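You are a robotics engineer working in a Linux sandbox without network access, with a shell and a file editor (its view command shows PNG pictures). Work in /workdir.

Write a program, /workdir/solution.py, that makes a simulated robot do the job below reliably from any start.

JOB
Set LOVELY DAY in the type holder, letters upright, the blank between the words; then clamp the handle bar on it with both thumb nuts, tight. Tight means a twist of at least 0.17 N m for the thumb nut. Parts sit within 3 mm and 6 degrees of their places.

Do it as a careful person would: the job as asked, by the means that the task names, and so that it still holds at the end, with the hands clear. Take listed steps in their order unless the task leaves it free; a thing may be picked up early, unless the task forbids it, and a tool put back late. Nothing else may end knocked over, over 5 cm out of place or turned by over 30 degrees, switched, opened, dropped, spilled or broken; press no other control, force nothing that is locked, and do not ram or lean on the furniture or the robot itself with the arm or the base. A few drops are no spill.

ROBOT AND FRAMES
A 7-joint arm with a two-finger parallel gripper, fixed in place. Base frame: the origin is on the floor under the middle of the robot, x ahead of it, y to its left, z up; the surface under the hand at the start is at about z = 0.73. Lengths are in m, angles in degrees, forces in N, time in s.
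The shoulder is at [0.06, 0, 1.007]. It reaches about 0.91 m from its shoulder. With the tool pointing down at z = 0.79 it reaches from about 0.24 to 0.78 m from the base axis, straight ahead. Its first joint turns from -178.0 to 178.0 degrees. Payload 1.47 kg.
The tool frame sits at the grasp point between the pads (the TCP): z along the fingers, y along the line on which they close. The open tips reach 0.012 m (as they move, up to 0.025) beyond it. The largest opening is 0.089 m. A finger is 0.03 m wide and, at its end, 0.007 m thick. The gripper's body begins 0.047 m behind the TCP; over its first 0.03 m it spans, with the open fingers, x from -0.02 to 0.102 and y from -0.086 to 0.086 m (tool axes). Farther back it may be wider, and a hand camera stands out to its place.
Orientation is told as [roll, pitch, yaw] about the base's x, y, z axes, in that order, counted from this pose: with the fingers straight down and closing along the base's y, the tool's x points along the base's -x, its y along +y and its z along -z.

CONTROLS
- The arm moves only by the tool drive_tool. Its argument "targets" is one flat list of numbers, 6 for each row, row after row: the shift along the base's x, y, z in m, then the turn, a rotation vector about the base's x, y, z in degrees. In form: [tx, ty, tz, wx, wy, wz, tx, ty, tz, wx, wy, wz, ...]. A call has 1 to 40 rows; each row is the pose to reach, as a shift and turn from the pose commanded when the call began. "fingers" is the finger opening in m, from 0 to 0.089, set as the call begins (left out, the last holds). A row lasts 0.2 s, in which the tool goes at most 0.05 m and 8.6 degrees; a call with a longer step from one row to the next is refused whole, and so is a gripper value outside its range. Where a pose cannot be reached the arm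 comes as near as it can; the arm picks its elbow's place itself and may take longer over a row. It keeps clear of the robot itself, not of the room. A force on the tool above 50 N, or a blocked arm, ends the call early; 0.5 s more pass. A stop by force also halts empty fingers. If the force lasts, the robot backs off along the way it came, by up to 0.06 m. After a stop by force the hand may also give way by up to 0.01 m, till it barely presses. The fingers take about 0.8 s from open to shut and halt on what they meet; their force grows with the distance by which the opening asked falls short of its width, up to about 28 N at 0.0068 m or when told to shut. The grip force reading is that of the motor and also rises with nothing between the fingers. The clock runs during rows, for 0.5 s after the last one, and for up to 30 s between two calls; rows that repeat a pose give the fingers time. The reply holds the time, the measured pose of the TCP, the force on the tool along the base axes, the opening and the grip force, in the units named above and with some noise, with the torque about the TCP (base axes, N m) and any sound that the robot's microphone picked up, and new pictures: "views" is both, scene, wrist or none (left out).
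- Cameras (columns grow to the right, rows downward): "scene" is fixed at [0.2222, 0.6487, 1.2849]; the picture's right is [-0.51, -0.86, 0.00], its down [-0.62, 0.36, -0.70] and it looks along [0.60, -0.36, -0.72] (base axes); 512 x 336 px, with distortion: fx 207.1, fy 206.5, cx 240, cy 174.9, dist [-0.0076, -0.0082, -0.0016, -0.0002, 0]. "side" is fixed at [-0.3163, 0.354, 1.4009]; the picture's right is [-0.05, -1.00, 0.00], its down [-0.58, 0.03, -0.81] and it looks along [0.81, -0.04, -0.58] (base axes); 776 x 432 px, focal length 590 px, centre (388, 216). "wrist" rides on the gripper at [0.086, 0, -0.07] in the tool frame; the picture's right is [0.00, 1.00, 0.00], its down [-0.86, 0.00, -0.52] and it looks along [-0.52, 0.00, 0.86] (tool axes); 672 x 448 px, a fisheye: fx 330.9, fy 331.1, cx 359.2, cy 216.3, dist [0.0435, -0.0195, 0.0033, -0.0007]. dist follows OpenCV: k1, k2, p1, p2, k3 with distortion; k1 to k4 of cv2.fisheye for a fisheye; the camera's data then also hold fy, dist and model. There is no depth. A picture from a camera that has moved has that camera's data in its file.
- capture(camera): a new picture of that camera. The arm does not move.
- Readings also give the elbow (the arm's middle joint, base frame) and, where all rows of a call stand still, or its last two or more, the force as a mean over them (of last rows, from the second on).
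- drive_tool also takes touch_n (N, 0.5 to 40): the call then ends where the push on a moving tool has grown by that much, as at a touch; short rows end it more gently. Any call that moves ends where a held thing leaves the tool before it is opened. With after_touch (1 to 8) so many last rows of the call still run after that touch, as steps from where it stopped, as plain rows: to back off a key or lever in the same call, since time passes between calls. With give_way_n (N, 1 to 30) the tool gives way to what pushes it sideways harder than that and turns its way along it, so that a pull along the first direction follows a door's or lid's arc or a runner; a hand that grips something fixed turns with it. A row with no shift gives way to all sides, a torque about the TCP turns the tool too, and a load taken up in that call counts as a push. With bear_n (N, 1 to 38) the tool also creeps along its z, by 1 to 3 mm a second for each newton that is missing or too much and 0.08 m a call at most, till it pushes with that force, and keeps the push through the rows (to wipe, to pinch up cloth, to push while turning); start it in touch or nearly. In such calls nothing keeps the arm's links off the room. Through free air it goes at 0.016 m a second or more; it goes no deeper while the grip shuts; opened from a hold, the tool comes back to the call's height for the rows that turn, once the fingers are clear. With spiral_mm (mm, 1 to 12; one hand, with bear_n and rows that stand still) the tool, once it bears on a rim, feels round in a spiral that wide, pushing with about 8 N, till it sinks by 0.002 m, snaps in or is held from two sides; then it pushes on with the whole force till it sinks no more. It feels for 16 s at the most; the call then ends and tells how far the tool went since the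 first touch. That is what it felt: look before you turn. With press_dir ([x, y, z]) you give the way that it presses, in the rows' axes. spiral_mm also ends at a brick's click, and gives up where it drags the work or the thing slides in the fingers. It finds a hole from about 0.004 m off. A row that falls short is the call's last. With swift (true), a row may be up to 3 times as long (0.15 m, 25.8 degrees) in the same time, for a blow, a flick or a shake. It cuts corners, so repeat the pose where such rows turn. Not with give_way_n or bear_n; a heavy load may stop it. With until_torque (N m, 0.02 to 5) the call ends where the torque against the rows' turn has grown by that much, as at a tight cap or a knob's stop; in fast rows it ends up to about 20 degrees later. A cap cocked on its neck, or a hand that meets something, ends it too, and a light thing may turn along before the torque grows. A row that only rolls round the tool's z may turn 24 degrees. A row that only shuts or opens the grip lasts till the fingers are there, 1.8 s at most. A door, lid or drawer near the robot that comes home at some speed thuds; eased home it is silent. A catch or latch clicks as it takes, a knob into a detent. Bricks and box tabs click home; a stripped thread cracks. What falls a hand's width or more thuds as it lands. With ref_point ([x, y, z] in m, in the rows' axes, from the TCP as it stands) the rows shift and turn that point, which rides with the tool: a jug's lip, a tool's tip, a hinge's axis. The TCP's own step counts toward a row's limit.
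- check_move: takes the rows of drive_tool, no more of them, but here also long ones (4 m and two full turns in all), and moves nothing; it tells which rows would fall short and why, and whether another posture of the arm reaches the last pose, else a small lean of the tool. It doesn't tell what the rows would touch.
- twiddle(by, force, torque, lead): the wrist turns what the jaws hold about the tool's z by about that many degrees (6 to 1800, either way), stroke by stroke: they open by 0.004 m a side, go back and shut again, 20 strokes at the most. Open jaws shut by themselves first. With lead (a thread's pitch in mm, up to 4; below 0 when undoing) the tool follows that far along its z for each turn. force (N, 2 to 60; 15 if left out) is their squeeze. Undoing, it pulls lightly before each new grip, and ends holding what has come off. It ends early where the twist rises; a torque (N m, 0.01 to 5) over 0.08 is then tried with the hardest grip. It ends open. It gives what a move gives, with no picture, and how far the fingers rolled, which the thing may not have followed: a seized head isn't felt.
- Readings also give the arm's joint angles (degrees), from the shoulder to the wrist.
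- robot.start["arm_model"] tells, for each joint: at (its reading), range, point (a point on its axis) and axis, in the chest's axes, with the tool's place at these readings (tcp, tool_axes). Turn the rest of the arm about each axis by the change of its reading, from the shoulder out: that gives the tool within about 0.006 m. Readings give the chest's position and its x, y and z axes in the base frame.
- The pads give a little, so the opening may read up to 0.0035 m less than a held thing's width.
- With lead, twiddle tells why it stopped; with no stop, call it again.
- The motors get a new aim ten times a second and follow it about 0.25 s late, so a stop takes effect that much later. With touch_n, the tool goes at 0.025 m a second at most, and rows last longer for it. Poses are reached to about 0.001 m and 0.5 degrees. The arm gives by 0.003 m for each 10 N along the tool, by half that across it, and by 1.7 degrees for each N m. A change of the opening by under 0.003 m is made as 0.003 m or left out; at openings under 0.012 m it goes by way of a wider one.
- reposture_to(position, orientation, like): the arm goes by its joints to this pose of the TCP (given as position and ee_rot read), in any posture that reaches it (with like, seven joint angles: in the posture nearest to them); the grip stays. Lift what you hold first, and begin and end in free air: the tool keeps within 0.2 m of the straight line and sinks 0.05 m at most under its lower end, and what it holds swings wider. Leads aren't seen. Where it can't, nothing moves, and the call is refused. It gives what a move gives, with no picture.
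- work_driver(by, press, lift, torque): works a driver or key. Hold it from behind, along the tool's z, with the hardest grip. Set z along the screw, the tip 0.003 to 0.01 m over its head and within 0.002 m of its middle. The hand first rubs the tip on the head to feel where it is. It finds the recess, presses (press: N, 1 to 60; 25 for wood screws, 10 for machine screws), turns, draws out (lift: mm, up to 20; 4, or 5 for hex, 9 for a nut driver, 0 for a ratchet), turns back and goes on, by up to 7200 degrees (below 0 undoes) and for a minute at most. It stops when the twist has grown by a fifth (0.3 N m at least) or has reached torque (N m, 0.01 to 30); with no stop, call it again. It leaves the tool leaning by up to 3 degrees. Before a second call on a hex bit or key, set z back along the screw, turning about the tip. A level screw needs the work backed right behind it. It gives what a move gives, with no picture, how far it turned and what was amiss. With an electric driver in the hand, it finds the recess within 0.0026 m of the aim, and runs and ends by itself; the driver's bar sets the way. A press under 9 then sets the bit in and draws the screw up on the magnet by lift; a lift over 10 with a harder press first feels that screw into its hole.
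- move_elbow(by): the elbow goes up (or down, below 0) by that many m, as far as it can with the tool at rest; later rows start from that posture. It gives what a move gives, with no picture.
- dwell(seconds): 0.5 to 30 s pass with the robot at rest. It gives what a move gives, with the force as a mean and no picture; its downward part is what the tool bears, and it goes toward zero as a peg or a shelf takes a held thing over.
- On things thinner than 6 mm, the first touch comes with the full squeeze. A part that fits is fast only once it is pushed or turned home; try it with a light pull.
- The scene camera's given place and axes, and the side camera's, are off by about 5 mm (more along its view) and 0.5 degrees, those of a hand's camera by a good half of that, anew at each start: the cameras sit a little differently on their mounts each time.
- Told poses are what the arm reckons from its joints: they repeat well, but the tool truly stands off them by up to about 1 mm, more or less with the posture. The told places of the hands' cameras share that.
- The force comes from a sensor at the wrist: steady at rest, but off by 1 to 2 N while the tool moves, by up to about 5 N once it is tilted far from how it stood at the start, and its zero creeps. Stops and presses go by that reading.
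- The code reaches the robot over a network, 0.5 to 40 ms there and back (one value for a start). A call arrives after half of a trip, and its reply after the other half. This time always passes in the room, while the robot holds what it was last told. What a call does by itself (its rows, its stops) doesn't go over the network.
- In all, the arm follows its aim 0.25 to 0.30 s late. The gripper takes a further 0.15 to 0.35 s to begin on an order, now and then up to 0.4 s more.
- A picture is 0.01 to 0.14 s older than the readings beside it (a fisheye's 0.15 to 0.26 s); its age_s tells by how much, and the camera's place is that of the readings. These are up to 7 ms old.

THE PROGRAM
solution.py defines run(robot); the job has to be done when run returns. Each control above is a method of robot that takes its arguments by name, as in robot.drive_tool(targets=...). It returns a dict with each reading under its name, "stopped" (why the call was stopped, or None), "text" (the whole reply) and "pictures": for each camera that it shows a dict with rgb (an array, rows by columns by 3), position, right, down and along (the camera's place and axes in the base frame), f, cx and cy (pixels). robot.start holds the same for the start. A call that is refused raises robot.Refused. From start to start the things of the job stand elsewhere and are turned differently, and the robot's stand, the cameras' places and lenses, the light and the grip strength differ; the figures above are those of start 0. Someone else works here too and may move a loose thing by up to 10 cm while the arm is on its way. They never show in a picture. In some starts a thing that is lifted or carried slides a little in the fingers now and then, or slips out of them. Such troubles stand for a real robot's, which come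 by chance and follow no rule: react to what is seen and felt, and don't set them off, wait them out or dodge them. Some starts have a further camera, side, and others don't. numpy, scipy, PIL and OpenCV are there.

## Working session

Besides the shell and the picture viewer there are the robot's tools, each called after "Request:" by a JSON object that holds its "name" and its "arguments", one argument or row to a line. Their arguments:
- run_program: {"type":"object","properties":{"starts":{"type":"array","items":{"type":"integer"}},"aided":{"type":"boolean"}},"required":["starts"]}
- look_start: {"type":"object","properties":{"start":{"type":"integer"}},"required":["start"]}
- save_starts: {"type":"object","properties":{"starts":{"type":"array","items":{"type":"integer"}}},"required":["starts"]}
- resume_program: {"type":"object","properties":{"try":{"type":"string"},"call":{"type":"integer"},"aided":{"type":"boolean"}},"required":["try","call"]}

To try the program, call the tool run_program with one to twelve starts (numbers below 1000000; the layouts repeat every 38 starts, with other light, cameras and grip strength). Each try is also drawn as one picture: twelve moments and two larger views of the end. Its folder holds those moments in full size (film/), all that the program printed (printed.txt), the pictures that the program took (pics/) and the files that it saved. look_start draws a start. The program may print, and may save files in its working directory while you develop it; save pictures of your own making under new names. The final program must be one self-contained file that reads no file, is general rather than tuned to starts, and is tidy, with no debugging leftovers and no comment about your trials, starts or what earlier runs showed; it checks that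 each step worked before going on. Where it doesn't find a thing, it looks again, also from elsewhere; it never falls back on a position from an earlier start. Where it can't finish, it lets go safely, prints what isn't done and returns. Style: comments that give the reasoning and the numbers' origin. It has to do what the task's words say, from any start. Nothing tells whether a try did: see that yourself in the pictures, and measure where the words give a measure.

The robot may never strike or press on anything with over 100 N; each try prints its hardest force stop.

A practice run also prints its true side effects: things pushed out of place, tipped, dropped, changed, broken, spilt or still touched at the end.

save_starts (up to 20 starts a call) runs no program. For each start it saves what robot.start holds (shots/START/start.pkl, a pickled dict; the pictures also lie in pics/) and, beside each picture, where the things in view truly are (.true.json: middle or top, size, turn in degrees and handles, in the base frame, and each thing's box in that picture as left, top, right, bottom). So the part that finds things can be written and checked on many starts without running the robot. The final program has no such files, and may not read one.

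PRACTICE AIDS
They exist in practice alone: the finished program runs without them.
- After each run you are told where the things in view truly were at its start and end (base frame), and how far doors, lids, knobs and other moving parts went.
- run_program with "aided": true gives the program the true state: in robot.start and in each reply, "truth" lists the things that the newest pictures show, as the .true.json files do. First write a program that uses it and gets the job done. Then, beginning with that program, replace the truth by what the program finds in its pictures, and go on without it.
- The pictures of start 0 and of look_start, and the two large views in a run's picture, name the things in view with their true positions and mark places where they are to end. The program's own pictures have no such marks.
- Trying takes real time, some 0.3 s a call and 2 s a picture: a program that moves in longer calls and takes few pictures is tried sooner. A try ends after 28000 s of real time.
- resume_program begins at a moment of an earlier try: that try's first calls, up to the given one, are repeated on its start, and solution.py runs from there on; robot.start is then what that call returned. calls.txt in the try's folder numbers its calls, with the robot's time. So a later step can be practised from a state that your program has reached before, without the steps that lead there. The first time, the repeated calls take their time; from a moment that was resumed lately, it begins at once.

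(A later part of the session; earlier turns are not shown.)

```bash
cd /workdir/dev/parts; cat 60_*.py 65_*.py
```

```text
# ---------------------------------------------------------------- finding the parts

def table_grid(scene, step, height, margin=0.0):
    x, y = scene.half + margin
    return carry(scene.table, lattice(np.arange(-x, x, step), np.arange(-y, y, step), height))


def vote(pictures, masks, points, solids=boxes(), says=None):
    """How far the pictures agree that each point lies on a mask; near pictures count for much more."""
    yes = total = np.zeros(points.shape[:-1])
    for picture, mask in zip(pictures, masks):
        weight = picture.sees(points, solids) * np.minimum(picture.detail(points), 1.5) ** 3
        weight = weight * says(picture, points) if says else weight
        yes, total = yes + weight * picture.sample(mask, points), total + weight
    return yes / (total + 0.3)


def masks_of(pictures, *materials):
    return [np.any([picture.masks[material] for material in materials], 0) for picture in pictures]


def sight_labels(picture, scene):
    """The letter blocks standing on the table in one picture: bright spots first, then matched with each letter."""
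    grid = table_grid(scene, 2 * MM, TALL * MM, 0.02)
    blue = picture.sample(picture.blue, grid)
    bright = ndimage.gaussian_filter(blue, 3)
    spots = grid[(bright == ndimage.maximum_filter(bright, 7)) & (bright > ndimage.grey_opening(bright, 17) + 0.15)]
    spots = spots[picture.sees(spots) & (picture.detail(spots) > 1)]
    disc = lattice(np.arange(-12, 13), np.arange(-12, 13)).reshape(-1, 3) * MM
    disc = disc[np.linalg.norm(disc, axis=1) < 12 * MM]
    shifts = lattice(np.arange(-4, 5), np.arange(-4, 5)).reshape(-1, 1, 3) * MM
    turns = spin(2, np.arange(0, 360, 10))
    patterns = np.array([label_pattern(letter, disc @ turns) for letter in LABELS])
    found = []
    for spot in spots:
        likeness = patterns @ pattern(picture.sample(picture.ink, spot + shifts + disc)).T
        letter, turn, shift = np.unravel_index(likeness.argmax(), likeness.shape)
        thing = Thing(LETTER, pose(spot + shifts[shift, 0] - TALL / 2 * MM * Z, turns[turn]), list(LABELS)[letter])
        if likeness.max() > 0.6 and label_shows(thing.pose, picture):
            thing.pose, match = climb(matcher(thing, [picture]), thing.pose, [0.5, 0.5, 0, 0, 0, 4], rounds=7)
            if match > 0.8:
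                found.append((match, thing, picture))
    return found


def group_labels(pictures, scene):
    """The sightings (thing, picture) of each standing letter block, the best one first."""
    groups = []
    for _, thing, picture in sorted((s for p in pictures for s in sight_labels(p, scene)), key=lambda s: -s[0]):
        near = [g for g in groups if apart(g[0][0].pose, thing.pose) < 15 * MM]
        if not near:
            groups.append([(thing, picture)])
        elif np.linalg.norm(turn_between(near[0][0][0].pose, thing.pose)) < 10:
            near[0].append((thing, picture))
    return groups


def calibrate(groups):
    """How the camera sits askew on its mount: the pose that makes all sightings of each label agree."""
    def askew(x):
        return pose(x[:3] * MM, Rotation.from_rotvec(x[3:], degrees=True).as_matrix())

    def misfit(x):
        out = [x / [3, 3, 3, 0.3, 0.3, 0.3] * 0.2]          # the told doubts, against 0.2 mm for a sighting
        for sightings in groups:
            eyes = np.array([p.told @ askew(x) for _, p in sightings])
            rays = np.array([eye[:3, :3] @ carry(inverse(p.eye), t.at + TALL / 2 * MM * Z)
                             for eye, (t, p) in zip(eyes, sightings)])
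            spots = eyes[:, :3, 3] + rays * ((TABLE + TALL * MM - eyes[:, 2, 3]) / rays[:, 2])[:, None]
            out.append((spots - spots.mean(0))[:, :2].ravel() / MM)
        return np.concatenate(out)
    return askew(least_squares(misfit, np.zeros(6), loss="soft_l1", f_scale=0.4).x)


def read_label(thing, pictures, solids=boxes()):
    """Gives a letter block the letter, and the one of its two headings, that its label matches best."""
    pictures = [p for p in pictures if label_shows(thing.pose, p, solids)]
    fits = []
    for letter, turn in itertools.product(LABELS, (0, 180)):
        guess = Thing(LETTER, thing.pose @ turned(2, turn), letter)
        score = matcher(guess, pictures, most=3)
        fits.append((score(guess.pose[None])[0], score, guess))
    fits = [(*climb(score, guess.pose, [0.5, 0.5, 0, 0, 0, 2], guess.pose[:3, :3], rounds=6), guess.letter)
            for _, score, guess in sorted(fits, key=lambda fit: -fit[0])[:3]]
    where, match, letter = max(fits, key=lambda fit: fit[1])
    thing.pose, thing.letter = (where, letter) if match > 0.7 else (thing.pose, None)


def find_oblong(scene, pictures, material, length, width, height):
    """The pose of the level oblong (mm) that a material fills best, and how much better than its rim."""
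    grid = table_grid(scene, 2 * MM, height * MM)
    votes = np.float32(vote(pictures, masks_of(pictures, material), grid))
    offsets = lattice(*[np.arange(-150, 151, 2)] * 2)
    fits = []
    for angle in range(0, 180, 3):
        outside = (abs(offsets @ spin(2, angle))[..., :2] - [length / 2, width / 2]).max(2)
        inside, rim = outside < 0, (outside > 3) & (outside < 12)
        share = cv2.filter2D(votes, -1, inside / inside.sum() - rim / rim.sum(), borderType=cv2.BORDER_CONSTANT)
        fits.append((pose(grid.reshape(-1, 3)[share.argmax()], scene.table[:3, :3] @ spin(2, angle)), share.max()))
    return max(fits, key=lambda fit: fit[1])


def find_long_parts(scene, pictures):
    """Holder, type rest and nut block by their tops; the bar by its grip, on the table or on the holder."""
    things = []
    for kind, material, length, width, heights in ((HOLDER, "slate", 264, 52, [20]), (REST, "brown", 160, 170, [18]),
                                                   (NUT_BLOCK, "wood", 130, 50, [12]),
                                                   (BAR, "brown", 100, 18, [46, 46 + MOUNTED])):
        where, share = max((find_oblong(scene, pictures, material, length, width, h) for h in heights),
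                           key=lambda fit: fit[1])
        if share > 0.25:
            thing = Thing(kind, raised(where, -heights[0] * MM))
            thing.pose, _ = climb(matcher(thing, pictures), thing.pose, [1.5, 1.5, 0, 0, 0, 1.2])
            things.append(thing)
    return things


ATTITUDES = np.array([np.eye(3), spin(0, 180), spin(0, 90), spin(1, 90)])    # on either end, on either side


def fit_loose(kind, seed, pictures, masks, solids):
    """The pose of a nut or of a block's wood near a seed, and its match. Many poses are drawn by lot; those
    that lie best within the outlines in all pictures are judged by their edges and improved."""
    steps = np.arange(-30, 31, 2) * MM
    hull = vote(pictures, masks, seed + np.stack(np.meshgrid(steps, steps, steps, indexing="ij"), 3))
    score = matcher(Thing(kind, pose(seed)), pictures, solids)
    dice, count, fits = np.random.default_rng(0), 20000, []
    for leaning in (False, True):
        tries = np.tile(np.eye(4), (count, 1, 1))
        tries[:, :3, 3] = seed + dice.normal(0, [3, 3, 6], (count, 3)) * MM
        tries[:, :3, :3] = (Rotation.random(count, dice).as_matrix() if leaning else
                            spin(2, dice.uniform(0, 360, count)) @ dice.choice(ATTITUDES, count))
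        points = spread_out(tries, 0.93 * kind.edges[::4, :3])
        inside = ndimage.map_coordinates(hull, ((points - seed) / MM / 2 + 15).T, order=0).mean(0)
        tries = tries[np.argsort((points[..., 2].min(1) < TABLE - MM) - inside)[:1000]]
        spread = np.array([1, 1, 1, 5 * leaning, 5 * leaning, 5])
        rough = [climb(score, t, spread, rounds=5) for t in tries[np.argsort(-score(tries))[:6]]]
        fits.append(climb(score, max(rough, key=lambda fit: fit[1])[0], spread / 2))
    return fits[int(fits[1][1] > fits[0][1] + 0.03)]        # more freedom always fits a little better


def name_block(wood, pictures, solids):
    """A letter block has its label on one end of the wood and its rubber on the other; the blank has neither."""
    solids = np.concatenate([solids, wood @ BLANK.solids])
    label = np.c_[oblong(12, 16), np.full(4, 15.5)] * MM
    rubber = np.c_[np.vstack([oblong(12, 16), oblong(6, 17), oblong(13, 8)]), np.full(12, -17)] * MM
    ends = [wood, wood @ turned(0, 180)]
    signs = [vote(pictures, masks_of(pictures, "white"), carry(end, label), solids).mean()
             + 2 * vote(pictures, masks_of(pictures, "rubber"), carry(end, rubber), solids).mean() for end in ends]
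    if max(signs) < 0.25:
        return Thing(BLANK, max(ends, key=lambda end: end[2, 2]))
    thing = Thing(LETTER, ends[np.argmax(signs)] @ pose((0, 0, (15 - TALL / 2) * MM)))
    if thing.upright:
        read_label(thing, pictures)
    return thing


def find_loose(scene, pictures, things, kind, material, count):
    """Adds the nuts or blocks that stand wherever the pictures agree on their material and nothing known explains it."""
    def says(picture, points):
        eye = picture.eye[:3, 3]
        behind = eye + (points - eye) * ((TABLE - eye[2]) / (points[..., 2:] - eye[2]))
        known = picture.masks["white"].copy()
        for thing in things:
            if thing.kind in ((NUT,) if kind is NUT else (NUT, LETTER, BLANK, NUT_BLOCK)):
                known |= picture.outline(carry(thing.pose, thing.kind.edges[:, :3]))
        # The floor is yellow too, so a point that has no table behind it tells nothing, unless it is on a stud.
        on_table = (abs(carry(inverse(scene.table), behind)[..., :2]) < scene.half).all(-1)
        return (on_table | (points[..., 2] > TABLE + 50 * MM)) * picture.sample(~known, points)

    grid = np.array([table_grid(scene, 3 * MM, h * MM) for h in (8, 15, 22, 29, 58)])
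    worth = np.ones(grid.shape[:3], bool)
    worth[-1] = False
    for holder in (t for t in things if t.kind is HOLDER and kind is NUT):
        worth[-1] = np.linalg.norm(abs(carry(inverse(holder.pose), grid[-1])[..., :2]) - [STUD * MM, 0], axis=2) < 0.02
    masks = masks_of(pictures, material)
    outlines = masks if kind is NUT else masks_of(pictures, material, "rubber", "white")
    for _ in range(count + 2):
        votes = np.zeros(worth.shape)
        votes[worth] = vote(pictures, masks, grid[worth], says=says)
        worth &= votes > 0.15
        votes = ndimage.gaussian_filter(votes, (0, 2, 2))
        if not count or votes.max() < 0.35:
            break
        seed = grid.reshape(-1, 3)[votes.argmax()]
        solids = np.concatenate([boxes()] + [t.solids for t in things])
        where, match = fit_loose(kind, seed, pictures, outlines, solids)
        if match > 0.42 and all(apart(where, t.pose) > 12 * MM for t in things if t.kind in (NUT, LETTER, BLANK)):
            things.append(Thing(NUT, levelled(where)) if kind is NUT else name_block(where, pictures, solids))
            count -= 1
        else:
            worth &= np.linalg.norm(grid - seed, axis=3) > 15 * MM


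def find_things(scene, pictures):
    things = find_long_parts(scene, pictures)
    for sightings in group_labels(pictures, scene):
        things.append(sightings[0][0])
        read_label(things[-1], [picture for _, picture in sightings])
    find_loose(scene, pictures, things, NUT, "brass", 2)
    find_loose(scene, pictures, things, BLANK, "wood", len(WORDS) - sum(t.kind is LETTER for t in things))
    return things


# ---------------------------------------------------------------- choosing grasps and moves

Grasp = namedtuple("Grasp", "cost grip width")      # grip: the thing's pose in the tool frame
Goal = namedtuple("Goal", "cost pose")
Move = namedtuple("Move", "cost thing grasp goal")
SLACK = 8 * MM                                      # the least that the fingers open beyond a thing's width


def holds(thing):
    """How the pads can close on a thing: the line they close on, the width there, a cost, and points to cover."""
    x, y, z = thing.pose[:3, :3].T
    if thing.kind is NUT:
        wheel = carry(thing.pose, np.outer(np.linspace(-3, 8.5, 5), Z * MM))
        lines = spin(2, np.arange(0, 180, 15)) @ X if abs(z[2]) > 0.99 else [y]
        return [(line, 24 * MM, 0, wheel) for line in lines]
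    if thing.kind is BAR:                           # the grip is round, so the hand may lean away from the wall
        middle = (thing.pose @ GRIP)[None, :3, 3]
        return [(y * c + z * s, 18 * MM, 8 * abs(s), middle) for c, s, _ in spin(2, [0, 18, -18, 36, -36]) @ X]
    body = carry(thing.solids[0], list(itertools.product(np.linspace(-1, 1, 7), repeat=3)))
    return [(y, 20 * MM, 0, body), (x, 16 * MM, 0.5, body), (z, np.ptp(body @ z), 3, body)]


def grasp_at(thing, line, points, tilt, offset, bite):
    """The tool's pose with the tips a bite (mm) past the nearest of the points, and shifted aside by an offset."""
    down = unit(line[2] * line - Z)
    along = Rotation.from_rotvec(tilt * line, degrees=True).apply(down)
    aside = np.cross(line, along)
    tips = (points @ along).min() + bite * MM
    middle = points[points @ along < tips].mean(0)
    return pose(middle + (tips - TIPS - middle @ along) * along + offset * MM * aside, np.c_[aside, line, along])


def grasps(thing):
    """All ways to take a thing. Tilts of 36 and 54 degrees add up to the quarter turn that stands a thing up.

    A finger is twice as wide as a block, so offsets keep it off the next block or off the bar's post.
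    """
    offsets, bites = {NUT: (0, 9, -9), BAR: (0,)}.get(thing.kind, (0, 6, -6)), (11, 7.5)
    if not thing.upright:                           # the tips' corners leave little choice over the table
        offsets, bites = range(-9, 10, 3), (11, 9, 7, 5)
    found = []
    for (line, width, cost, points), side, tilt, offset, bite in itertools.product(
            holds(thing), (1, -1), (0, 12, -12, 24, -24, 36, -36, 45, -45, 54, -54), offsets, bites):
        if abs(line[2]) < 0.6:
            tool = grasp_at(thing, side * line, points, tilt, offset, bite)
            found.append(Grasp(cost + (tilt / 20) ** 2 + abs(offset) / 20 + (11 - bite) / 2,
                               inverse(tool) @ thing.pose, width))
    return sorted(found, key=lambda grasp: grasp.cost)


class Planner:
    """Finds moves whose poses are in reach and whose ways down are clear. Costs count about 1 for each
    drawback of the size of a 20 degree tilt."""

    def __init__(self, scene, arm):
        self.scene, self.arm = scene, arm
        self.dice, self.whim = np.random.default_rng(0), 0      # after a mishap, chance varies the choice

    def effort(self, tool, opening, solids, load=boxes()):
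        """The cost of coming straight down to a pose; inf if that is blocked or out of reach."""
        hand = tool @ hand_boxes(opening)
        to_wall = clearance(hand, self.scene.wall)
        if -extent(hand, -Z) < TABLE + 1.5 * MM or to_wall < 5 * MM:
            return np.inf
        gap = clearance(np.concatenate([raised(hand, h * MM) for h in (0, 15, 35)]), solids)
        if gap < 1.2 * MM:
            return np.inf
        q, strain = self.arm.kinematics.solve(tool)
        if q is None or clearance(self.arm.body(q, opening)[-2:], np.concatenate([solids, self.scene.wall])) < 5 * MM:
            return np.inf
        strain = max(strain, self.arm.kinematics.solve(self.arm.above(tool, load))[1])
        return strain + max(0, 1.5 - gap / (3 * MM)) + max(0, 2 - to_wall / (15 * MM))

    def placing(self, kind, grasp, goals, solids, limit=np.inf):
        """The cheapest of some goals for a thing in a grasp, with its cost; None if all cost more than a limit."""
        best = None
        for goal in goals:
            if goal.cost < limit:
                tool = goal.pose @ inverse(grasp.grip)
                cost = goal.cost + 4 * (1 + tool[2, 2]) + self.effort(tool, grasp.width + SLACK, solids,
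                                                                     grasp.grip @ kind.solids)
                if cost < limit:
                    best, limit = Goal(cost, goal.pose), cost
        return best

    def direct(self, thing, goals, but=()):
        """The cheapest move that takes a thing to one of some goals in one go, or None."""
        solids, best = self.scene.solids(but=(thing, *but)), Move(np.inf, None, None, None)
        others = self.scene.solids(but=(thing, *but, *self.scene.all(HOLDER)))
        goals = [goal for goal in goals if clearance(goal.pose @ thing.kind.solids, others) > -2 * MM]
        for grasp in grasps(thing):
            if grasp.cost > best.cost:
                break
            fitting = [goal for goal in goals if (goal.pose @ inverse(grasp.grip))[2, 2] < -0.5]
            if fitting:
                cost = grasp.cost + self.whim * self.dice.random()
                cost += self.effort(thing.pose @ inverse(grasp.grip), grasp.width + SLACK, solids)
                goal = cost < best.cost and self.placing(thing.kind, grasp, fitting, solids, best.cost - cost)
                if goal:
                    best = Move(cost + goal.cost, thing, grasp, goal.pose)
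        return best if best.thing else None

    def parking(self, thing, attitude=np.eye(3), spots=3):
        """Poses on the table in an attitude, at the few spots that are most open and in easy reach."""
        scene, solids = self.scene, self.scene.solids(but=(thing,))
        rests = pose(axes=attitude) @ thing.kind.solids
        radius = max(extent(rests, X), extent(rests, Y))
        choice = []
        for point in table_grid(scene, 30 * MM, 0, -0.06).reshape(-1, 3):
            reach = (point - self.arm.kinematics.shoulder)[:2]
            if 0.3 < np.linalg.norm(reach) < 0.62 and abs(heading(reach)) < 95:
                speck = pose(point + 12 * MM * Z) @ boxes((-1, 1, -1, 1, -1, 1))
                room = min(clearance(speck, solids[1:]), clearance(speck, scene.wall) - 0.06, radius + 0.1)
                choice.append((np.linalg.norm(point - thing.at) - 20 * room + self.whim * self.dice.random() / 5, *point))
        goals, taken = [], []
        for _, *point in sorted(choice):
            if len(taken) < spots and all(np.linalg.norm(np.subtract(point, other)) > 0.05 for other in taken):
                poses = [pose(point + extent(rests, -Z) * Z, spin(2, yaw) @ attitude) for yaw in range(0, 360, 30)]
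                poses = [p for p in poses if clearance(p @ thing.kind.solids, solids[1:]) > 15 * MM
                         and scene.has_room(p @ thing.kind.solids)]
                goals += [Goal(len(taken) / 2, p) for p in poses]
                taken += [point] if poses else []
        return goals

    def toward(self, thing, goals, but=()):
        """The first move toward some goals, by way of the table where it takes more than one grasp.

        Without goals, the thing is to stand upright in the open. None if there is no way.
        """
        move = goals and thing.upright and self.direct(thing, goals, but)
        if move:
            return move
        standing = self.parking(thing)
        if thing.kind is NUT and not thing.upright:         # a short drop lets the tilted fingers take more of it
            standing += [Goal(cost + 1, raised(where, 3 * MM)) for cost, where in standing]
        if thing.kind is BLANK:
            standing += [Goal(cost, where @ turned(0, 180)) for cost, where in standing]
        sides = [] if thing.kind is BAR else [spin(axis, turn) for axis in (0, 1) for turn in (90, -90)]
        lying = [goal for side in sides if not thing.upright for goal in self.parking(thing, side, 1)]
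        for stops, onward in ((standing, goals), (lying, standing)):
            for _ in range(6):
                move = self.direct(thing, stops, but)
                if not move:
                    break
                if not onward or self.direct(Thing(thing.kind, move.goal), onward, (thing, *but)):
                    return move
                stops = [goal for goal in stops if np.linalg.norm(turn_between(goal.pose, move.goal)) > 40]
        return None

    def next_move(self, choices, goals, keep):
        """The next move for the handiest of some things, or else one that takes something out of its way."""
        for plan in (lambda t: goals and t.upright and self.direct(t, goals), lambda t: self.toward(t, goals)):
            moves = [move for move in map(plan, choices) if move]
            if moves:
                return min(moves, key=lambda move: move.cost)
        thing = choices[0]
        ends = np.concatenate([thing.solids] + [goal.pose @ thing.kind.solids for goal in goals[:1]])
        near = sorted((t for t in self.scene.all(LETTER, BLANK, NUT, BAR) if t is not thing and t not in keep),
                      key=lambda t: clearance(t.solids, ends))[:4]
        for crowd in [[t] for t in near] + [near]:
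            if self.toward(thing, goals, crowd):
                for other in crowd:
                    move = self.toward(other, [])
                    if move:
                        return move
        raise Trouble(f"no way was found to move the {thing.kind.name}")

    def stroke(self, nut):
        """The tool's pose in the middle of the longest stroke that turns a nut on its stud, and its half angle.

        The bar's post stands 19 mm from the stud, so a long stroke needs the fingers set off or leaning away.
        """
        solids, step, best = self.scene.solids(but=(nut,)), 7.5, (0, None)
        wheel = holds(nut)[0][3]
        for tilt, offset in itertools.product((0, 20, -20, 36, -36, 50, -50), (9, -9)):
            tools = [grasp_at(nut, line, wheel, tilt, offset, 9) for line in spin(2, np.arange(0, 360, step)) @ X]
            efforts = np.array([self.effort(tool, 24 * MM + SLACK, solids) for tool in tools])
            for count in range(13, int(best[0]), -1):
                worst = np.max([np.roll(efforts, -k) for k in range(count)], 0)
                if worst.min() < 8:
                    first = tools[worst.argmin()]
                    best = count, about(nut.at, (count - 1) * step / 2) @ first
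                    break
            if best[0] >= 10:
                break
        if best[0] < 5:
            raise Trouble("there is no room to turn a thumb nut")
        return best[1], (best[0] - 1) * step / 2
```

```bash
cd /workdir/dev/parts; cat 70_*.py 80_*.py
```

```text
# ---------------------------------------------------------------- looking

class Eyes:
    """Takes the pictures and keeps the scene up to date."""

    def __init__(self, robot, scene, arm):
        self.scene, self.arm = scene, arm
        self.first = [Picture(data) for data in robot.start["pictures"].values()]
        self.lens = carry(inverse(arm.at), robot.start["pictures"]["wrist"]["position"])
        self.askew = None                   # the camera's true pose in its told one, once that is known

    def picture(self):
        picture = self.arm.picture()
        picture.eye = picture.told if self.askew is None else picture.told @ self.askew
        return picture

    def look(self, target, facing, slant, distance):
        """A picture of a point, taken toward a heading and slanting that much from the vertical, or None.

        The aim is 16 degrees off the tool's z, in the part of the picture that the fingers leave free.
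        A view that is out of reach or too near the wall is tried again from nearer the robot.
        """
        arm, scene = self.arm, self.scene
        axes = pose(axes=spin(2, facing) @ spin(1, 16 - slant)) @ DOWN
        lens = target + distance * spin(2, facing) @ spin(1, -slant) @ Z
        inward = unit((arm.kinematics.shoulder + 0.25 * scene.table[:3, 1] - lens) * [1, 1, 0])
        for back, swing in itertools.product(np.arange(0, 0.25, 0.03), (0, 25, -25)):
            tool = pose(lens + back * inward, spin(2, swing)) @ axes @ pose(-self.lens)
            q, strain = arm.kinematics.solve(tool)
            if strain < 4:
                body = arm.body(q, arm.width)
                if (clearance(body, scene.wall) > 36 * MM and clearance(body, scene.solids()) > 15 * MM
                        and -extent(body, -Z) > scene.sky and arm.travel(tool)):
                    return self.picture()
        return None

    def overview(self):
        """The fixed cameras may miss an end of the table, so the hand looks at both from high up.

        Seen from afar, the table may seem up to 35 mm wider than it is, so the wall is taken to be nearer.
        """
        scene = self.scene
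        scene.set_table(*guess_table(self.first), wall_gap=-10 * MM)
        ahead = heading(scene.table[:3, 1])
        more = [self.look(spin(2, ahead + side) @ [0.5, 0, TABLE], ahead + 180, 5, 0.38) for side in (25, -25)]
        scene.set_table(*guess_table(self.first + [p for p in more if p]), wall_gap=-10 * MM)

    def sweep(self, passes):
        """Passes along the table, each at a depth (-1 front, 1 back), toward a heading and at a slant."""
        table, (length, width) = self.scene.table, self.scene.half
        foot = carry(inverse(table), self.arm.kinematics.shoulder)[0]
        stops = np.linspace(min(length - 0.1, foot + 0.5) - 0.04, max(-length + 0.1, foot - 0.45) + 0.04, 5)
        pictures = [self.look(carry(table, (along, depth * width, 0)), heading(table[:3, 0]) + facing, slant, 0.27)
                    for k, (depth, facing, slant) in enumerate(passes) for along in stops[::(-1) ** k]]
        return [picture for picture in pictures if picture]

    def survey(self, is_complete):
        """Finds everything anew. Three directions keep any part from hiding behind another; if a part is
        missing all the same, three more follow."""
        scene, pictures = self.scene, []
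        self.arm.fingers(WIDE)
        if self.askew is None:
            self.overview()
        for passes in ([(0.6, -90, 0), (-0.45, 0, 20), (0.15, 180, 20)], [(-0.7, -90, 0), (0.4, 0, 5), (-0.5, 180, 5)]):
            pictures += self.sweep(passes)
            if self.askew is None:
                for _ in range(2):          # with a rough correction, more of the sightings are matched up
                    askew = calibrate(group_labels(pictures, scene))
                    for picture in pictures:
                        picture.eye = picture.told @ askew
                grid = table_grid(scene, 2 * MM, 0, 0.06)
                top = largest_patch(vote(pictures, masks_of(pictures, "table"), grid) > 0.5)
                scene.set_table(*table_round(grid[top]), wall_gap=13 * MM)      # measured: 15 to 17 mm
                self.askew = askew
            scene.things = find_things(scene, pictures)
            if is_complete():
                return
        raise Trouble("not all the parts are in sight")

    def glance(self):
        """A picture from where the hand is. Bare table in the place of a part means that someone moved it."""
        picture = self.picture()
        for thing in self.scene.things:
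            core = carry(thing.solids[int(thing.kind is BAR)], list(itertools.product((-0.6, 0, 0.6), repeat=3)))
            core = core[picture.sees(core, self.arm.at @ self.arm.load) & (picture.detail(core) > 0.8)]
            if len(core) > 12 and picture.sample(picture.masks["bare"], core).mean() > 0.6:
                raise Trouble(f"the {thing.kind.name} is no longer where it was")
        return picture

    def refit(self, thing, pictures, spread, axes=np.eye(3)):
        """The pose of a thing near its supposed one, as some pictures show it."""
        hiding = self.scene.solids(but=(thing,))[1:]
        if thing in self.scene.things:
            hiding = np.concatenate([hiding, self.arm.at @ self.arm.load])
        where, match = climb(matcher(thing, pictures, hiding), thing.pose, spread, axes)
        labelled = thing.letter and any(label_shows(thing.pose, picture, hiding) for picture in pictures)
        if match < (0.65 if labelled else 0.33):
            raise Trouble(f"the {thing.kind.name} is not where it should be")
        return where


# ---------------------------------------------------------------- handling

class Hand:
    """Picks things up and puts them down. All that goes down goes slowly and stops at a touch of a few newtons."""

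    def __init__(self, scene, arm, eyes, planner):
        self.scene, self.arm, self.eyes, self.planner = scene, arm, eyes, planner
        self.held = None                    # the thing in the fingers, with the pose from which it was taken
        self.grasp = None

    def hover(self, tool):
        if not self.arm.travel(self.arm.above(tool, self.arm.load)):
            raise Trouble("the arm finds no way through the air")
        self.check_grip()

    def lower(self, tool, force=4):
        """Goes down to a pose; tells how far short of it a touch ended the move."""
        arm = self.arm
        arm.line(raised(tool, max(0, arm.aim[2, 3] - tool[2, 3] - 10 * MM)), touch_n=force) and arm.line(tool, touch_n=force)
        return arm.at[2, 3] - tool[2, 3]

    def rise(self):
        self.arm.line(self.arm.above(self.arm.aim, self.arm.load), step=0.015)
        self.check_grip()

    def holding(self):
        """The pads give, so the opening reads up to 3.5 mm less than the width."""
        return self.held is not None and -3.5 * MM < self.arm.width - self.grasp.width < 2 * MM

    def check_grip(self):
        if self.held and not self.holding():
            raise Trouble(f"the {self.held.kind.name} is not in the fingers")

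    def opening(self, tool, width, but):
        """The wider of two openings, where the neighbours leave room for it."""
        solids = self.scene.solids(but=(but,))
        wide, narrow = (self.planner.effort(tool, width + k * SLACK, solids) for k in (2, 1))
        return width + SLACK * (2 if wide < narrow + 0.6 else 1)

    def pick(self, thing, grasp):
        arm, tool = self.arm, thing.pose @ inverse(grasp.grip)
        arm.fingers(self.opening(tool, grasp.width, thing))
        self.hover(tool)
        spin_doubt = 0 if thing.kind is NUT and thing.upright else 1 if thing.kind is BAR else 3
        thing.pose = self.eyes.refit(thing, [self.eyes.glance()], [1.5, 1.5, 0, 0, 0, spin_doubt])
        tool = thing.pose @ inverse(grasp.grip)
        short = self.lower(tool)
        if short > 3 * MM:
            raise Trouble(f"the fingers met something beside the {thing.kind.name}")
        if arm.reply["stopped"]:            # a tip is on the table
            arm.line(raised(arm.at, 1.5 * MM))
        arm.fingers(0)
        grip = raised(inverse(tool) @ thing.pose, 0)
        self.held, self.grasp = thing, grasp._replace(grip=inverse(raised(tool, arm.at[2, 3] - tool[2, 3])) @ thing.pose)
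        self.scene.things.remove(thing)
        arm.load = self.grasp.grip @ thing.kind.solids
        self.check_grip()
        self.rise()

    def regard(self, picture):
        """Measures how the held thing sits between the pads, where it can slide and swivel. Tells if it has."""
        arm, held = self.arm, self.held
        supposed = Thing(held.kind, arm.at @ self.grasp.grip, held.letter)
        spread = [1.5, 0, 1.5, 2, 1.5, 0] if held.kind is BAR else [1.5, 0, 1.5, 0, 4, 0]
        seen = self.eyes.refit(supposed, [picture], spread, arm.at[:3, :3])
        slid = apart(seen, supposed.pose) > 2 * MM or np.linalg.norm(turn_between(seen, supposed.pose)) > 5
        if slid:
            self.grasp = self.grasp._replace(grip=inverse(arm.at) @ seen)
            arm.load = self.grasp.grip @ held.kind.solids
        return slid

    def release(self, where):
        arm, thing = self.arm, self.held
        arm.fingers(self.opening(arm.at, self.grasp.width, None))
        self.held, arm.load, thing.pose = None, boxes(), where
        self.scene.things.append(thing)
        self.rise()

    def tool_for(self, goal, slid):
        """The tool's pose that brings the held thing to a goal; after a slide it has to be checked anew."""
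        tool = goal @ inverse(self.grasp.grip)
        if slid and self.planner.effort(tool, self.grasp.width + SLACK, self.scene.solids(), self.arm.load) == np.inf:
            raise Trouble(f"the {self.held.kind.name} has slid too far in the fingers")
        return tool

    def park(self, goal):
        """Puts the held thing down on the table and makes sure that it stays as it was put."""
        thing = self.held
        self.hover(goal @ inverse(self.grasp.grip))
        if self.lower(raised(self.tool_for(goal, self.regard(self.eyes.glance())), -MM)) > 5 * MM:
            raise Trouble(f"something is in the way under the {thing.kind.name}")
        self.release(raised(goal, TABLE + extent(goal @ thing.kind.solids, -Z)))
        picture = self.eyes.glance()
        thing.pose = self.eyes.refit(thing, [picture], [1.5, 1.5, 0, 0, 0, 3])
        if thing.kind is BLANK and thing.pose[2, 2] < -0.9:
            thing.pose = thing.pose @ turned(0, 180)
        if thing.kind is LETTER and thing.upright and not thing.letter:
            read_label(thing, [picture])
            if not thing.letter:
                raise Trouble("a label can't be read")

    def let_go(self):
        """After a mishap: what is still held goes back where it came from, and the hand into free air."""
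        arm = self.arm
        if self.holding():
            tool = self.held.pose @ inverse(self.grasp.grip)
            try:
                self.rise()
                self.hover(tool)
            except Trouble:
                tool = raised(arm.aim, TABLE + extent(arm.aim @ arm.load, -Z))
            if self.holding():
                self.lower(tool)
        self.held, arm.load = None, boxes()
        arm.fingers(min(WIDE, max(arm.width + SLACK, 0.02)))
        self.rise()


# ---------------------------------------------------------------- the job

FLOOR = 1                       # mm: a seated block stands this high, on the floor of its pocket
ENGAGED, HOME = 57, 51.3        # mm: the middle of a nut that has dropped onto its thread, and of one on the plate
PITCH = 1 * MM
TIGHT = 0.25                    # N m: the 0.17 asked for, and room for the sensor's doubt of 0.03 twice over


class Job:
    def __init__(self, robot):
        self.scene = Scene()
        self.arm = Arm(robot, self.scene)
        self.eyes = Eyes(robot, self.scene, self.arm)
        self.planner = Planner(self.scene, self.arm)
        self.hand = Hand(self.scene, self.arm, self.eyes, self.planner)
        self.to_do = ["setting the type", "laying the handle bar on it", "starting the thumb nuts", "tightening them"]

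    # ------------------------------------------------------------ what stands where

    @property
    def holder(self):
        return self.scene.all(HOLDER)[0]

    def seat(self, k):
        return self.holder.pose @ pose(np.array([POCKETS[k], 0, FLOOR + (15 if WORDS[k] == " " else TALL / 2)]) * MM)

    def on_stud(self, end, height):
        return self.holder.pose @ pose(np.array([end * STUD, 0, height]) * MM)

    def blocks_for(self, k):
        return [t for t in self.scene.all(LETTER, BLANK) if (t.letter if t.kind is LETTER else " ") == WORDS[k]]

    def block_in(self, k):
        """The right block, if it sits in a pocket the right way round."""
        for thing in self.blocks_for(k):
            along = thing.pose[:3, 0] @ self.holder.pose[:3, 0]
            if thing.upright and apart(thing.pose, self.seat(k)) < 3 * MM and (
                    abs(along) if thing.kind is BLANK else along) > np.cos(np.radians(6)):
                return thing
        return None

    def bar_on(self):
        mounted = raised(self.holder.pose, MOUNTED * MM)
        return next((t for t in self.scene.all(BAR) if apart(t.pose, mounted) < 3 * MM
                     and abs(t.pose[:3, 0] @ mounted[:3, 1]) < 0.02), None)

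    def nut_on(self, end):
        return next((t for t in self.scene.all(NUT) if t.pose[2, 2] > 0.95 and t.at[2] > TABLE + 45 * MM
                     and np.hypot(*(t.at - self.on_stud(end, 0)[:3, 3])[:2]) < 3 * MM), None)

    def mounted(self):
        """Everything that is in its place on the holder."""
        things = [*map(self.block_in, range(len(WORDS))), self.bar_on(), *map(self.nut_on, ENDS)]
        return [thing for thing in things if thing]

    def take_stock(self):
        """After a survey: settles which way the text runs, and tells whether all parts have been found."""
        scene = self.scene
        if [len(scene.all(kind)) for kind in (HOLDER, BAR, NUT)] != [1, 1, 2]:
            return False
        # The holder is alike at both ends. The text is to be upright for the robot, unless it has been begun.
        ways = []
        for _ in ENDS:
            self.holder.pose = self.holder.pose @ turned(2, 180)
            ways.append((len(self.mounted()) + 0.1 * self.holder.pose[:3, 1] @ self.holder.at, self.holder.pose))
        self.holder.pose = max(ways, key=lambda way: way[0])[1]
        if self.bar_on() and "setting the type" not in self.to_do:      # the bar now hides the proofread type
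            scene.things = [t for t in scene.things if t.kind not in (LETTER, BLANK)]
            return True
        letters = Counter(t.letter for t in scene.all(LETTER) if t.letter)
        return len(scene.all(LETTER)) == len(WORDS) - 1 and len(scene.all(BLANK)) == 1 and letters <= Counter(WORDS)

    def find_holder(self, picture):
        """Refits the holder, with all that is on it, and gives the correction."""
        change = self.eyes.refit(self.holder, [picture], [0.8, 0.8, 0, 0, 0, 0.3]) @ inverse(self.holder.pose)
        for thing in self.mounted() + [self.holder]:
            thing.pose = change @ thing.pose
        return change

    # ------------------------------------------------------------ bringing parts to the holder

    def fetch(self, choices, goals):
        """Regrasps and clears the way as needed, and ends holding one of some things; gives the goal for it."""
        for _ in range(6):
            move = self.planner.next_move(choices, goals, self.mounted())
            self.hand.pick(move.thing, move.grasp)
            if any(move.goal is goal.pose for goal in goals):
                return move.goal
            self.hand.park(move.goal)
            if not goals and move.thing.upright and move.thing in choices:
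                return None
        raise Trouble(f"the {choices[0].kind.name} can't be got into a good grasp")

    def insert(self, goal, short_by):
        """Lowers the held thing to a goal on the holder. If it lands on a rim, it is lifted and aimed afresh."""
        hand = self.hand
        hand.hover(goal @ inverse(hand.grasp.grip))
        for nudge in ((0, 0), (0, 0), (1, 0), (-1, 0), (0, 1), (0, -1)):
            picture = self.eyes.glance()
            goal = self.find_holder(picture) @ goal
            tool = pose(self.holder.pose[:3, :2] @ nudge * MM) @ hand.tool_for(goal, hand.regard(picture))
            short = hand.lower(raised(tool, -MM)) - MM
            hand.check_grip()
            if short < short_by:
                return goal
            hand.rise()
        raise Trouble(f"the {hand.held.kind.name} does not go into its place")

    def confirm(self, thing, spread, is_in_place):
        picture = self.eyes.glance()
        self.find_holder(picture)
        thing.pose = self.eyes.refit(thing, [picture], spread)
        if not is_in_place():
            raise Trouble(f"the {thing.kind.name} has not settled in its place")

    def set_type(self):
        for thing in self.scene.all(LETTER):
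            if not thing.letter:            # a label is read once its block stands upright
                self.fetch([thing], [])
        if not self.take_stock():
            raise Trouble("the labels do not spell the words")
        for k in range(len(WORDS)):
            if self.block_in(k):
                continue
            # Where the fingers have no room beside the neighbours, a block is let go part of the way in.
            goals = [Goal(cost, raised(self.seat(k), up * MM) @ turned(2, turn))
                     for cost, up in ((0, 0), (4, 9), (5, 12.5)) for turn in ((0, 180) if WORDS[k] == " " else (0,))]
            goal = self.fetch([t for t in self.blocks_for(k) if t not in self.mounted()], goals)
            thing, up = self.hand.held, goal[2, 3] - self.seat(k)[2, 3]
            goal = self.insert(goal, 15 * MM - up)      # the rim is 19 mm above the seat
            self.hand.release(raised(goal, -up))
            self.confirm(thing, [0.5, 0.5, 1, 0, 0, 1.5], lambda: self.block_in(k))

    def proofread(self):
        """Reads the whole line from both ends, and measures that each block is down in its pocket."""
        self.arm.fingers(WIDE)
        along = heading(self.holder.pose[:3, 0])
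        pictures = [self.eyes.look(carry(self.holder.pose, (x * MM, 0, 0.034)), along + facing, 15, 0.2)
                    for x, facing in ((-40, 180), (40, 0))]
        pictures = [picture for picture in pictures if picture]
        for k in range(len(WORDS)):
            thing = self.block_in(k)
            thing.pose = self.eyes.refit(thing, pictures, [0.5, 0.5, 1, 0, 0, 1.5])
            if thing.kind is LETTER:
                read_label(thing, pictures)
            if not self.block_in(k):
                raise Trouble("the line does not read as it should")

    def mount_bar(self):
        goals = [Goal(0, raised(self.holder.pose, MOUNTED * MM) @ turned(2, turn)) for turn in (0, 180)]
        goal = self.fetch(self.scene.all(BAR), goals)
        bar = self.hand.held
        self.hand.release(self.insert(goal, 4 * MM))
        self.confirm(bar, [0.5, 0.5, 0.5, 0, 0, 0.2], self.bar_on)

    def start_nut(self, end):
        goals = [Goal(0, self.on_stud(end, ENGAGED) @ turned(2, turn)) for turn in range(0, 360, 20)]
        goal = self.fetch([t for t in self.scene.all(NUT) if t not in self.mounted()], goals)
        nut = self.hand.held
        self.hand.release(self.insert(goal, 5 * MM))
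        self.confirm(nut, [0.5, 0.5, 1, 0, 0, 0], lambda: self.nut_on(end))

    # ------------------------------------------------------------ turning the nuts

    def nut_height(self, end):
        """How far a nut is above the plate, as seen from where the hand is."""
        nut, picture = self.nut_on(end), self.eyes.glance()
        self.find_holder(picture)
        nut.pose = self.on_stud(end, (nut.at[2] - TABLE) / MM)
        nut.pose = self.eyes.refit(nut, [picture], [0, 0, 1.5, 0, 0, 0])
        return nut.at[2] - TABLE - HOME * MM

    def twist(self, nut):
        """The torque that a nut holds against the hand: the one about the TCP, and that of the force on its lever."""
        return self.arm.reply["moment"][2] + np.cross(self.arm.at[:3, 3] - nut.at, self.arm.force)[2]

    def turn_nut(self, end, most, torque, swift):
        """Turns a nut on, stroke by stroke, by at most some degrees or until it holds a torque.

        Gives the degrees turned and the last torque.
        """
        arm, hand, nut = self.arm, self.hand, self.nut_on(end)
        low = Thing(NUT, self.on_stud(end, HOME))
        middle, half = self.planner.stroke(nut)
        arm.fingers(24 * MM + SLACK)
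        hand.hover(about(nut.at, half) @ middle)
        before = nut.at.copy()
        self.nut_height(end)
        middle = pose(nut.at - before) @ middle
        if hand.lower(about(nut.at, half) @ middle) > 3 * MM:
            raise Trouble("the fingers met something beside a thumb nut")

        def swing(first, last, step):
            """A still row, in which the fingers shut or open, then rows round the stud."""
            angles = np.linspace(first, last, int(np.ceil(abs(last - first) / step)) + 1)
            return [arm.aim] + [about(nut.at, angle) @ middle for angle in angles[1:]]

        done = twist = 0
        while done < most and twist < torque:
            free = self.twist(nut)
            if swift:
                arm.drive(swing(half, -half, 24), fingers=0, swift=True)
            else:
                arm.drive(swing(half, -half, 3), fingers=0, until_torque=torque)
            angle = np.clip(turn_between(middle, arm.at)[2], -half, half)
            if not -3.5 * MM < arm.width - 24 * MM < 2 * MM:
                raise Trouble("a thumb nut is not in the fingers")
            twist = self.twist(nut)
            if not swift:
                arm.drive([arm.aim] * 2)
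                twist = self.twist(nut)
                arm.drive([arm.aim] * 2, fingers=24 * MM + SLACK)
                free = self.twist(nut)
            twist -= free
            done += half - angle
            sunk = -PITCH * (half - angle) / 360
            middle, nut.pose = raised(middle, sunk), raised(nut.pose, sunk)
            if not arm.drive(swing(angle, half, 24), fingers=24 * MM + SLACK, swift=True):
                raise Trouble("the hand was held up beside a thumb nut")
        hand.rise()
        return done, twist

    def tighten(self):
        """A nut that is tightened alone levers the bar up at the other end, so both go down in step."""
        for end in ENDS:
            nut = self.nut_on(end)
            self.turn_nut(end, (nut.at[2] - TABLE - (HOME + 0.7) * MM) / PITCH * 360, 0.1, swift=True)
            if self.nut_height(end) > 2.5 * MM:
                raise Trouble("a thumb nut has not gone down its thread")
        for end in ENDS:
            self.turn_nut(end, 900, 0.08, swift=False)
        for _ in range(3):
            results = [self.turn_nut(end, 900, TIGHT, swift=False) for end in ENDS]
            if all(done < 20 and twist >= TIGHT for done, twist in results[:1]) and results[1][1] >= TIGHT:
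                return
        raise Trouble("the thumb nuts do not get tight")

    # ------------------------------------------------------------ the whole

    def work(self):
        """Surveys the table and does whatever is still to do."""
        self.eyes.survey(self.take_stock)
        if not self.bar_on():
            self.set_type()
            self.proofread()
            self.to_do = self.to_do[-3:]
            self.mount_bar()
        self.to_do = self.to_do[-2:]
        for end in ENDS:
            if not self.nut_on(end):
                self.start_nut(end)
        self.to_do = self.to_do[-1:]
        self.tighten()
        self.to_do = []


def run(robot):
    job = Job(robot)
    for mishaps in range(MISHAPS):
        try:
            job.work()
            break
        except (Trouble, robot.Refused) as trouble:
            print(f"Looking again: {trouble}.")
            job.hand.let_go()
            job.planner.whim = mishaps
    job.arm.line(raised(job.arm.aim, 0.05))
    print("Not done: " + ", ".join(job.to_do) + "." if job.to_do else "Done: the type is set and clamped.")


MISHAPS = 8
```

```bash
cd /workdir; ls runs | tail -8; ls runs/*_start39 | head; d=$(ls -d runs/*_start39 | tail -1); echo $d; ls $d/pics | tail -40; cat $d/printed.txt; grep -n "wrist" $d/calls.txt | cut -c1-150 | tail -30
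```

```text
020_start64
020_start68
020_start70
020_start71
020_start73
020_start74
020_start76
021_start39
runs/017_start39:
calls.txt
film
film.png
pics
printed.txt
solution.py
survey.pkl

runs/021_start39:
runs/021_start39
062_wrist.json
062_wrist.png
066_wrist.json
066_wrist.png
073_wrist.json
073_wrist.png
080_wrist.json
080_wrist.png
085_wrist.json
085_wrist.png
088_wrist.json
088_wrist.png
090_wrist.json
090_wrist.png
092_wrist.json
092_wrist.png
095_wrist.json
095_wrist.png
097_wrist.json
097_wrist.png
099_wrist.json
099_wrist.png
102_wrist.json
102_wrist.png
104_wrist.json
104_wrist.png
106_wrist.json
106_wrist.png
109_wrist.json
109_wrist.png
111_wrist.json
111_wrist.png
113_wrist.json
113_wrist.png
115_wrist.json
115_wrist.png
118_wrist.json
118_wrist.png
122_wrist.json
122_wrist.png
   55 SURVEY 15 holder rest block bar L Y D L V E Y O A nut nut _
   55 PICK L [537.3  61.8 746.7] tilt 0 grip [ 0.0 -0.0 30.8] w 0.02
   91    refit L m 0.98 d [ 0.1 -0.3  0.0] r [ 0.0  0.0 -0.1]
   96    lower short 0.2 xy [-0.0 -0.0] tilt 0 [ 0.0 -0.3  0.2] 
   99    width 20.2
   99 INSERT 15
  101    refit holder m 0.62 d [ 0.2 -0.1  0.0] r [ 0.0  0.0 -0.2]
  101    inhand L m 0.52 d [-1.7  0.0  2.5] r [-0.0  3.2  0.0]
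  107    lower short 14.1 xy [-0.5  0.5] tilt 3 [-0.2 -0.3  0.2] stopped in row 3: the force on the tool changed by as much as was asked; the commanded pose now lies on the row's line, as far along as the tool got
  110    refit holder m 0.60 d [-0.0 -0.1  0.0] r [ 0.0  0.0 -0.0]
  110    refit L m 0.99 d [ 0.7 -0.6  1.5] r [0.0 0.0 0.2]
  110 PICK O [559.0 112.2 746.7] tilt 0 grip [ 0.0 -0.0 30.8] w 0.02
  114    refit O m 0.98 d [ 0.0 -0.2  0.0] r [ 0.0  0.0 -0.1]
  119    lower short -0.4 xy [-0.1 -0.1] tilt 0 [ 0.2 -0.3 -0.1] 
  122    width 20.2
  122 INSERT 15
  126    refit holder m 0.57 d [ 0.0 -0.3  0.0] r [ 0.0  0.0 -0.1]
  126    inhand O m 0.51 d [-2.7  0.0  3.5] r [-0.0  2.6  0.0]
  131    lower short 14.6 xy [0.4 0.2] tilt 3 [-0.3 -0.6  0.9] stopped in row 3: the force on the tool changed by as much as was asked; the commanded pose now lies on the row's line, as far along as the tool got
  135    refit holder m 0.60 d [-0.3  0.3  0.0] r [0.0 0.0 0.1]
  135    refit O m 0.11 d [-0.5  1.5 -1.4] r [0.0 0.0 2.0]
Looking again: the letter block is not where it should be.
  135 LET GO 0.036 None
  181 SURVEY 15 holder rest block bar L Y V D E Y L A O nut nut _
  181 PICK O [512.9 260.2 746.7] tilt 0 grip [ 0.0  0.0 30.8] w 0.02
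  215    refit O m 0.25 d [-4.7  6.5  0.0] r [  0.0   0.0 -38.1]
Looking again: the letter block is not where it should be.
  215 LET GO 0.0356 None
Not done: setting the type, laying the handle bar on it, starting the thumb nuts, tightening them.
```

```bash
cd /workdir; d=runs/021_start39; ls $d/pics | grep png | tr '\n' ' '; echo; cat dev/mont.py; sed -n 40,70p $d/calls.txt | cut -c1-170
```

```text
000_scene.png 000_side.png 000_wrist.png 003_wrist.png 006_wrist.png 009_wrist.png 011_wrist.png 014_wrist.png 016_wrist.png 019_wrist.png 021_wrist.png 024_wrist.png 026_wrist.png 029_wrist.png 031_wrist.png 034_wrist.png 037_wrist.png 039_wrist.png 042_wrist.png 044_wrist.png 048_wrist.png 056_wrist.png 062_wrist.png 066_wrist.png 073_wrist.png 080_wrist.png 085_wrist.png 088_wrist.png 090_wrist.png 092_wrist.png 095_wrist.png 097_wrist.png 099_wrist.png 102_wrist.png 104_wrist.png 106_wrist.png 109_wrist.png 111_wrist.png 113_wrist.png 115_wrist.png 118_wrist.png 122_wrist.png 
import sys,cv2,numpy as np
def mont(files,out,cols=2,scale=1.0,gamma=0.7):
    ims=[]
    for f in files:
        im=cv2.imread(f) if isinstance(f,str) else f
        im=(255*(im/255.)**gamma).astype(np.uint8)
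        im=cv2.resize(im,None,fx=scale,fy=scale,interpolation=cv2.INTER_CUBIC if scale>1 else cv2.INTER_AREA)
        if isinstance(f,str): cv2.putText(im,f.split('/')[-1][:-4],(5,18),0,0.55,(0,255,255),1)
        ims.append(im)
    H=max(i.shape[0] for i in ims);W=max(i.shape[1] for i in ims)
    ims=[cv2.copyMakeBorder(i,0,H-i.shape[0],0,W-i.shape[1],0) for i in ims]
    while len(ims)%cols: ims.append(np.zeros_like(ims[0]))
    cv2.imwrite(out,np.vstack([np.hstack(ims[i:i+cols]) for i in range(0,len(ims),cols)]))
if __name__=='__main__':
    mont(sys.argv[4:],sys.argv[1],int(sys.argv[2]),float(sys.argv[3]))
40 95.8 s drive_tool
41 97.1 s drive_tool
42 99.3 s drive_tool
43 100.5 s reposture_to
44 101.3 s drive_tool
45 102.6 s drive_tool
46 106.7 s drive_tool
47 108.1 s drive_tool
48 109.6 s drive_tool
49 110.4 s drive_tool
50 111.5 s drive_tool
51 113.6 s reposture_to
52 114.3 s drive_tool
53 115.4 s drive_tool
54 118.9 s drive_tool
55 120.0 s drive_tool
56 122.0 s drive_tool
57 125.1 s reposture_to
58 125.8 s drive_tool
59 127.1 s drive_tool
60 131.2 s drive_tool
61 132.6 s drive_tool
62 134.1 s drive_tool
63 134.9 s drive_tool
64 136.3 s drive_tool
65 137.1 s drive_tool
66 138.4 s drive_tool
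67 140.5 s reposture_to
68 141.3 s drive_tool
69 143.1 s reposture_to
70 143.9 s drive_tool
```

```bash
cd /workdir; d=runs/021_start39/pics; python dev/mont.py /tmp/a.png 2 1.0 $d/048_wrist.png $d/056_wrist.png $d/062_wrist.png $d/080_wrist.png
```

```text
(no output)
```

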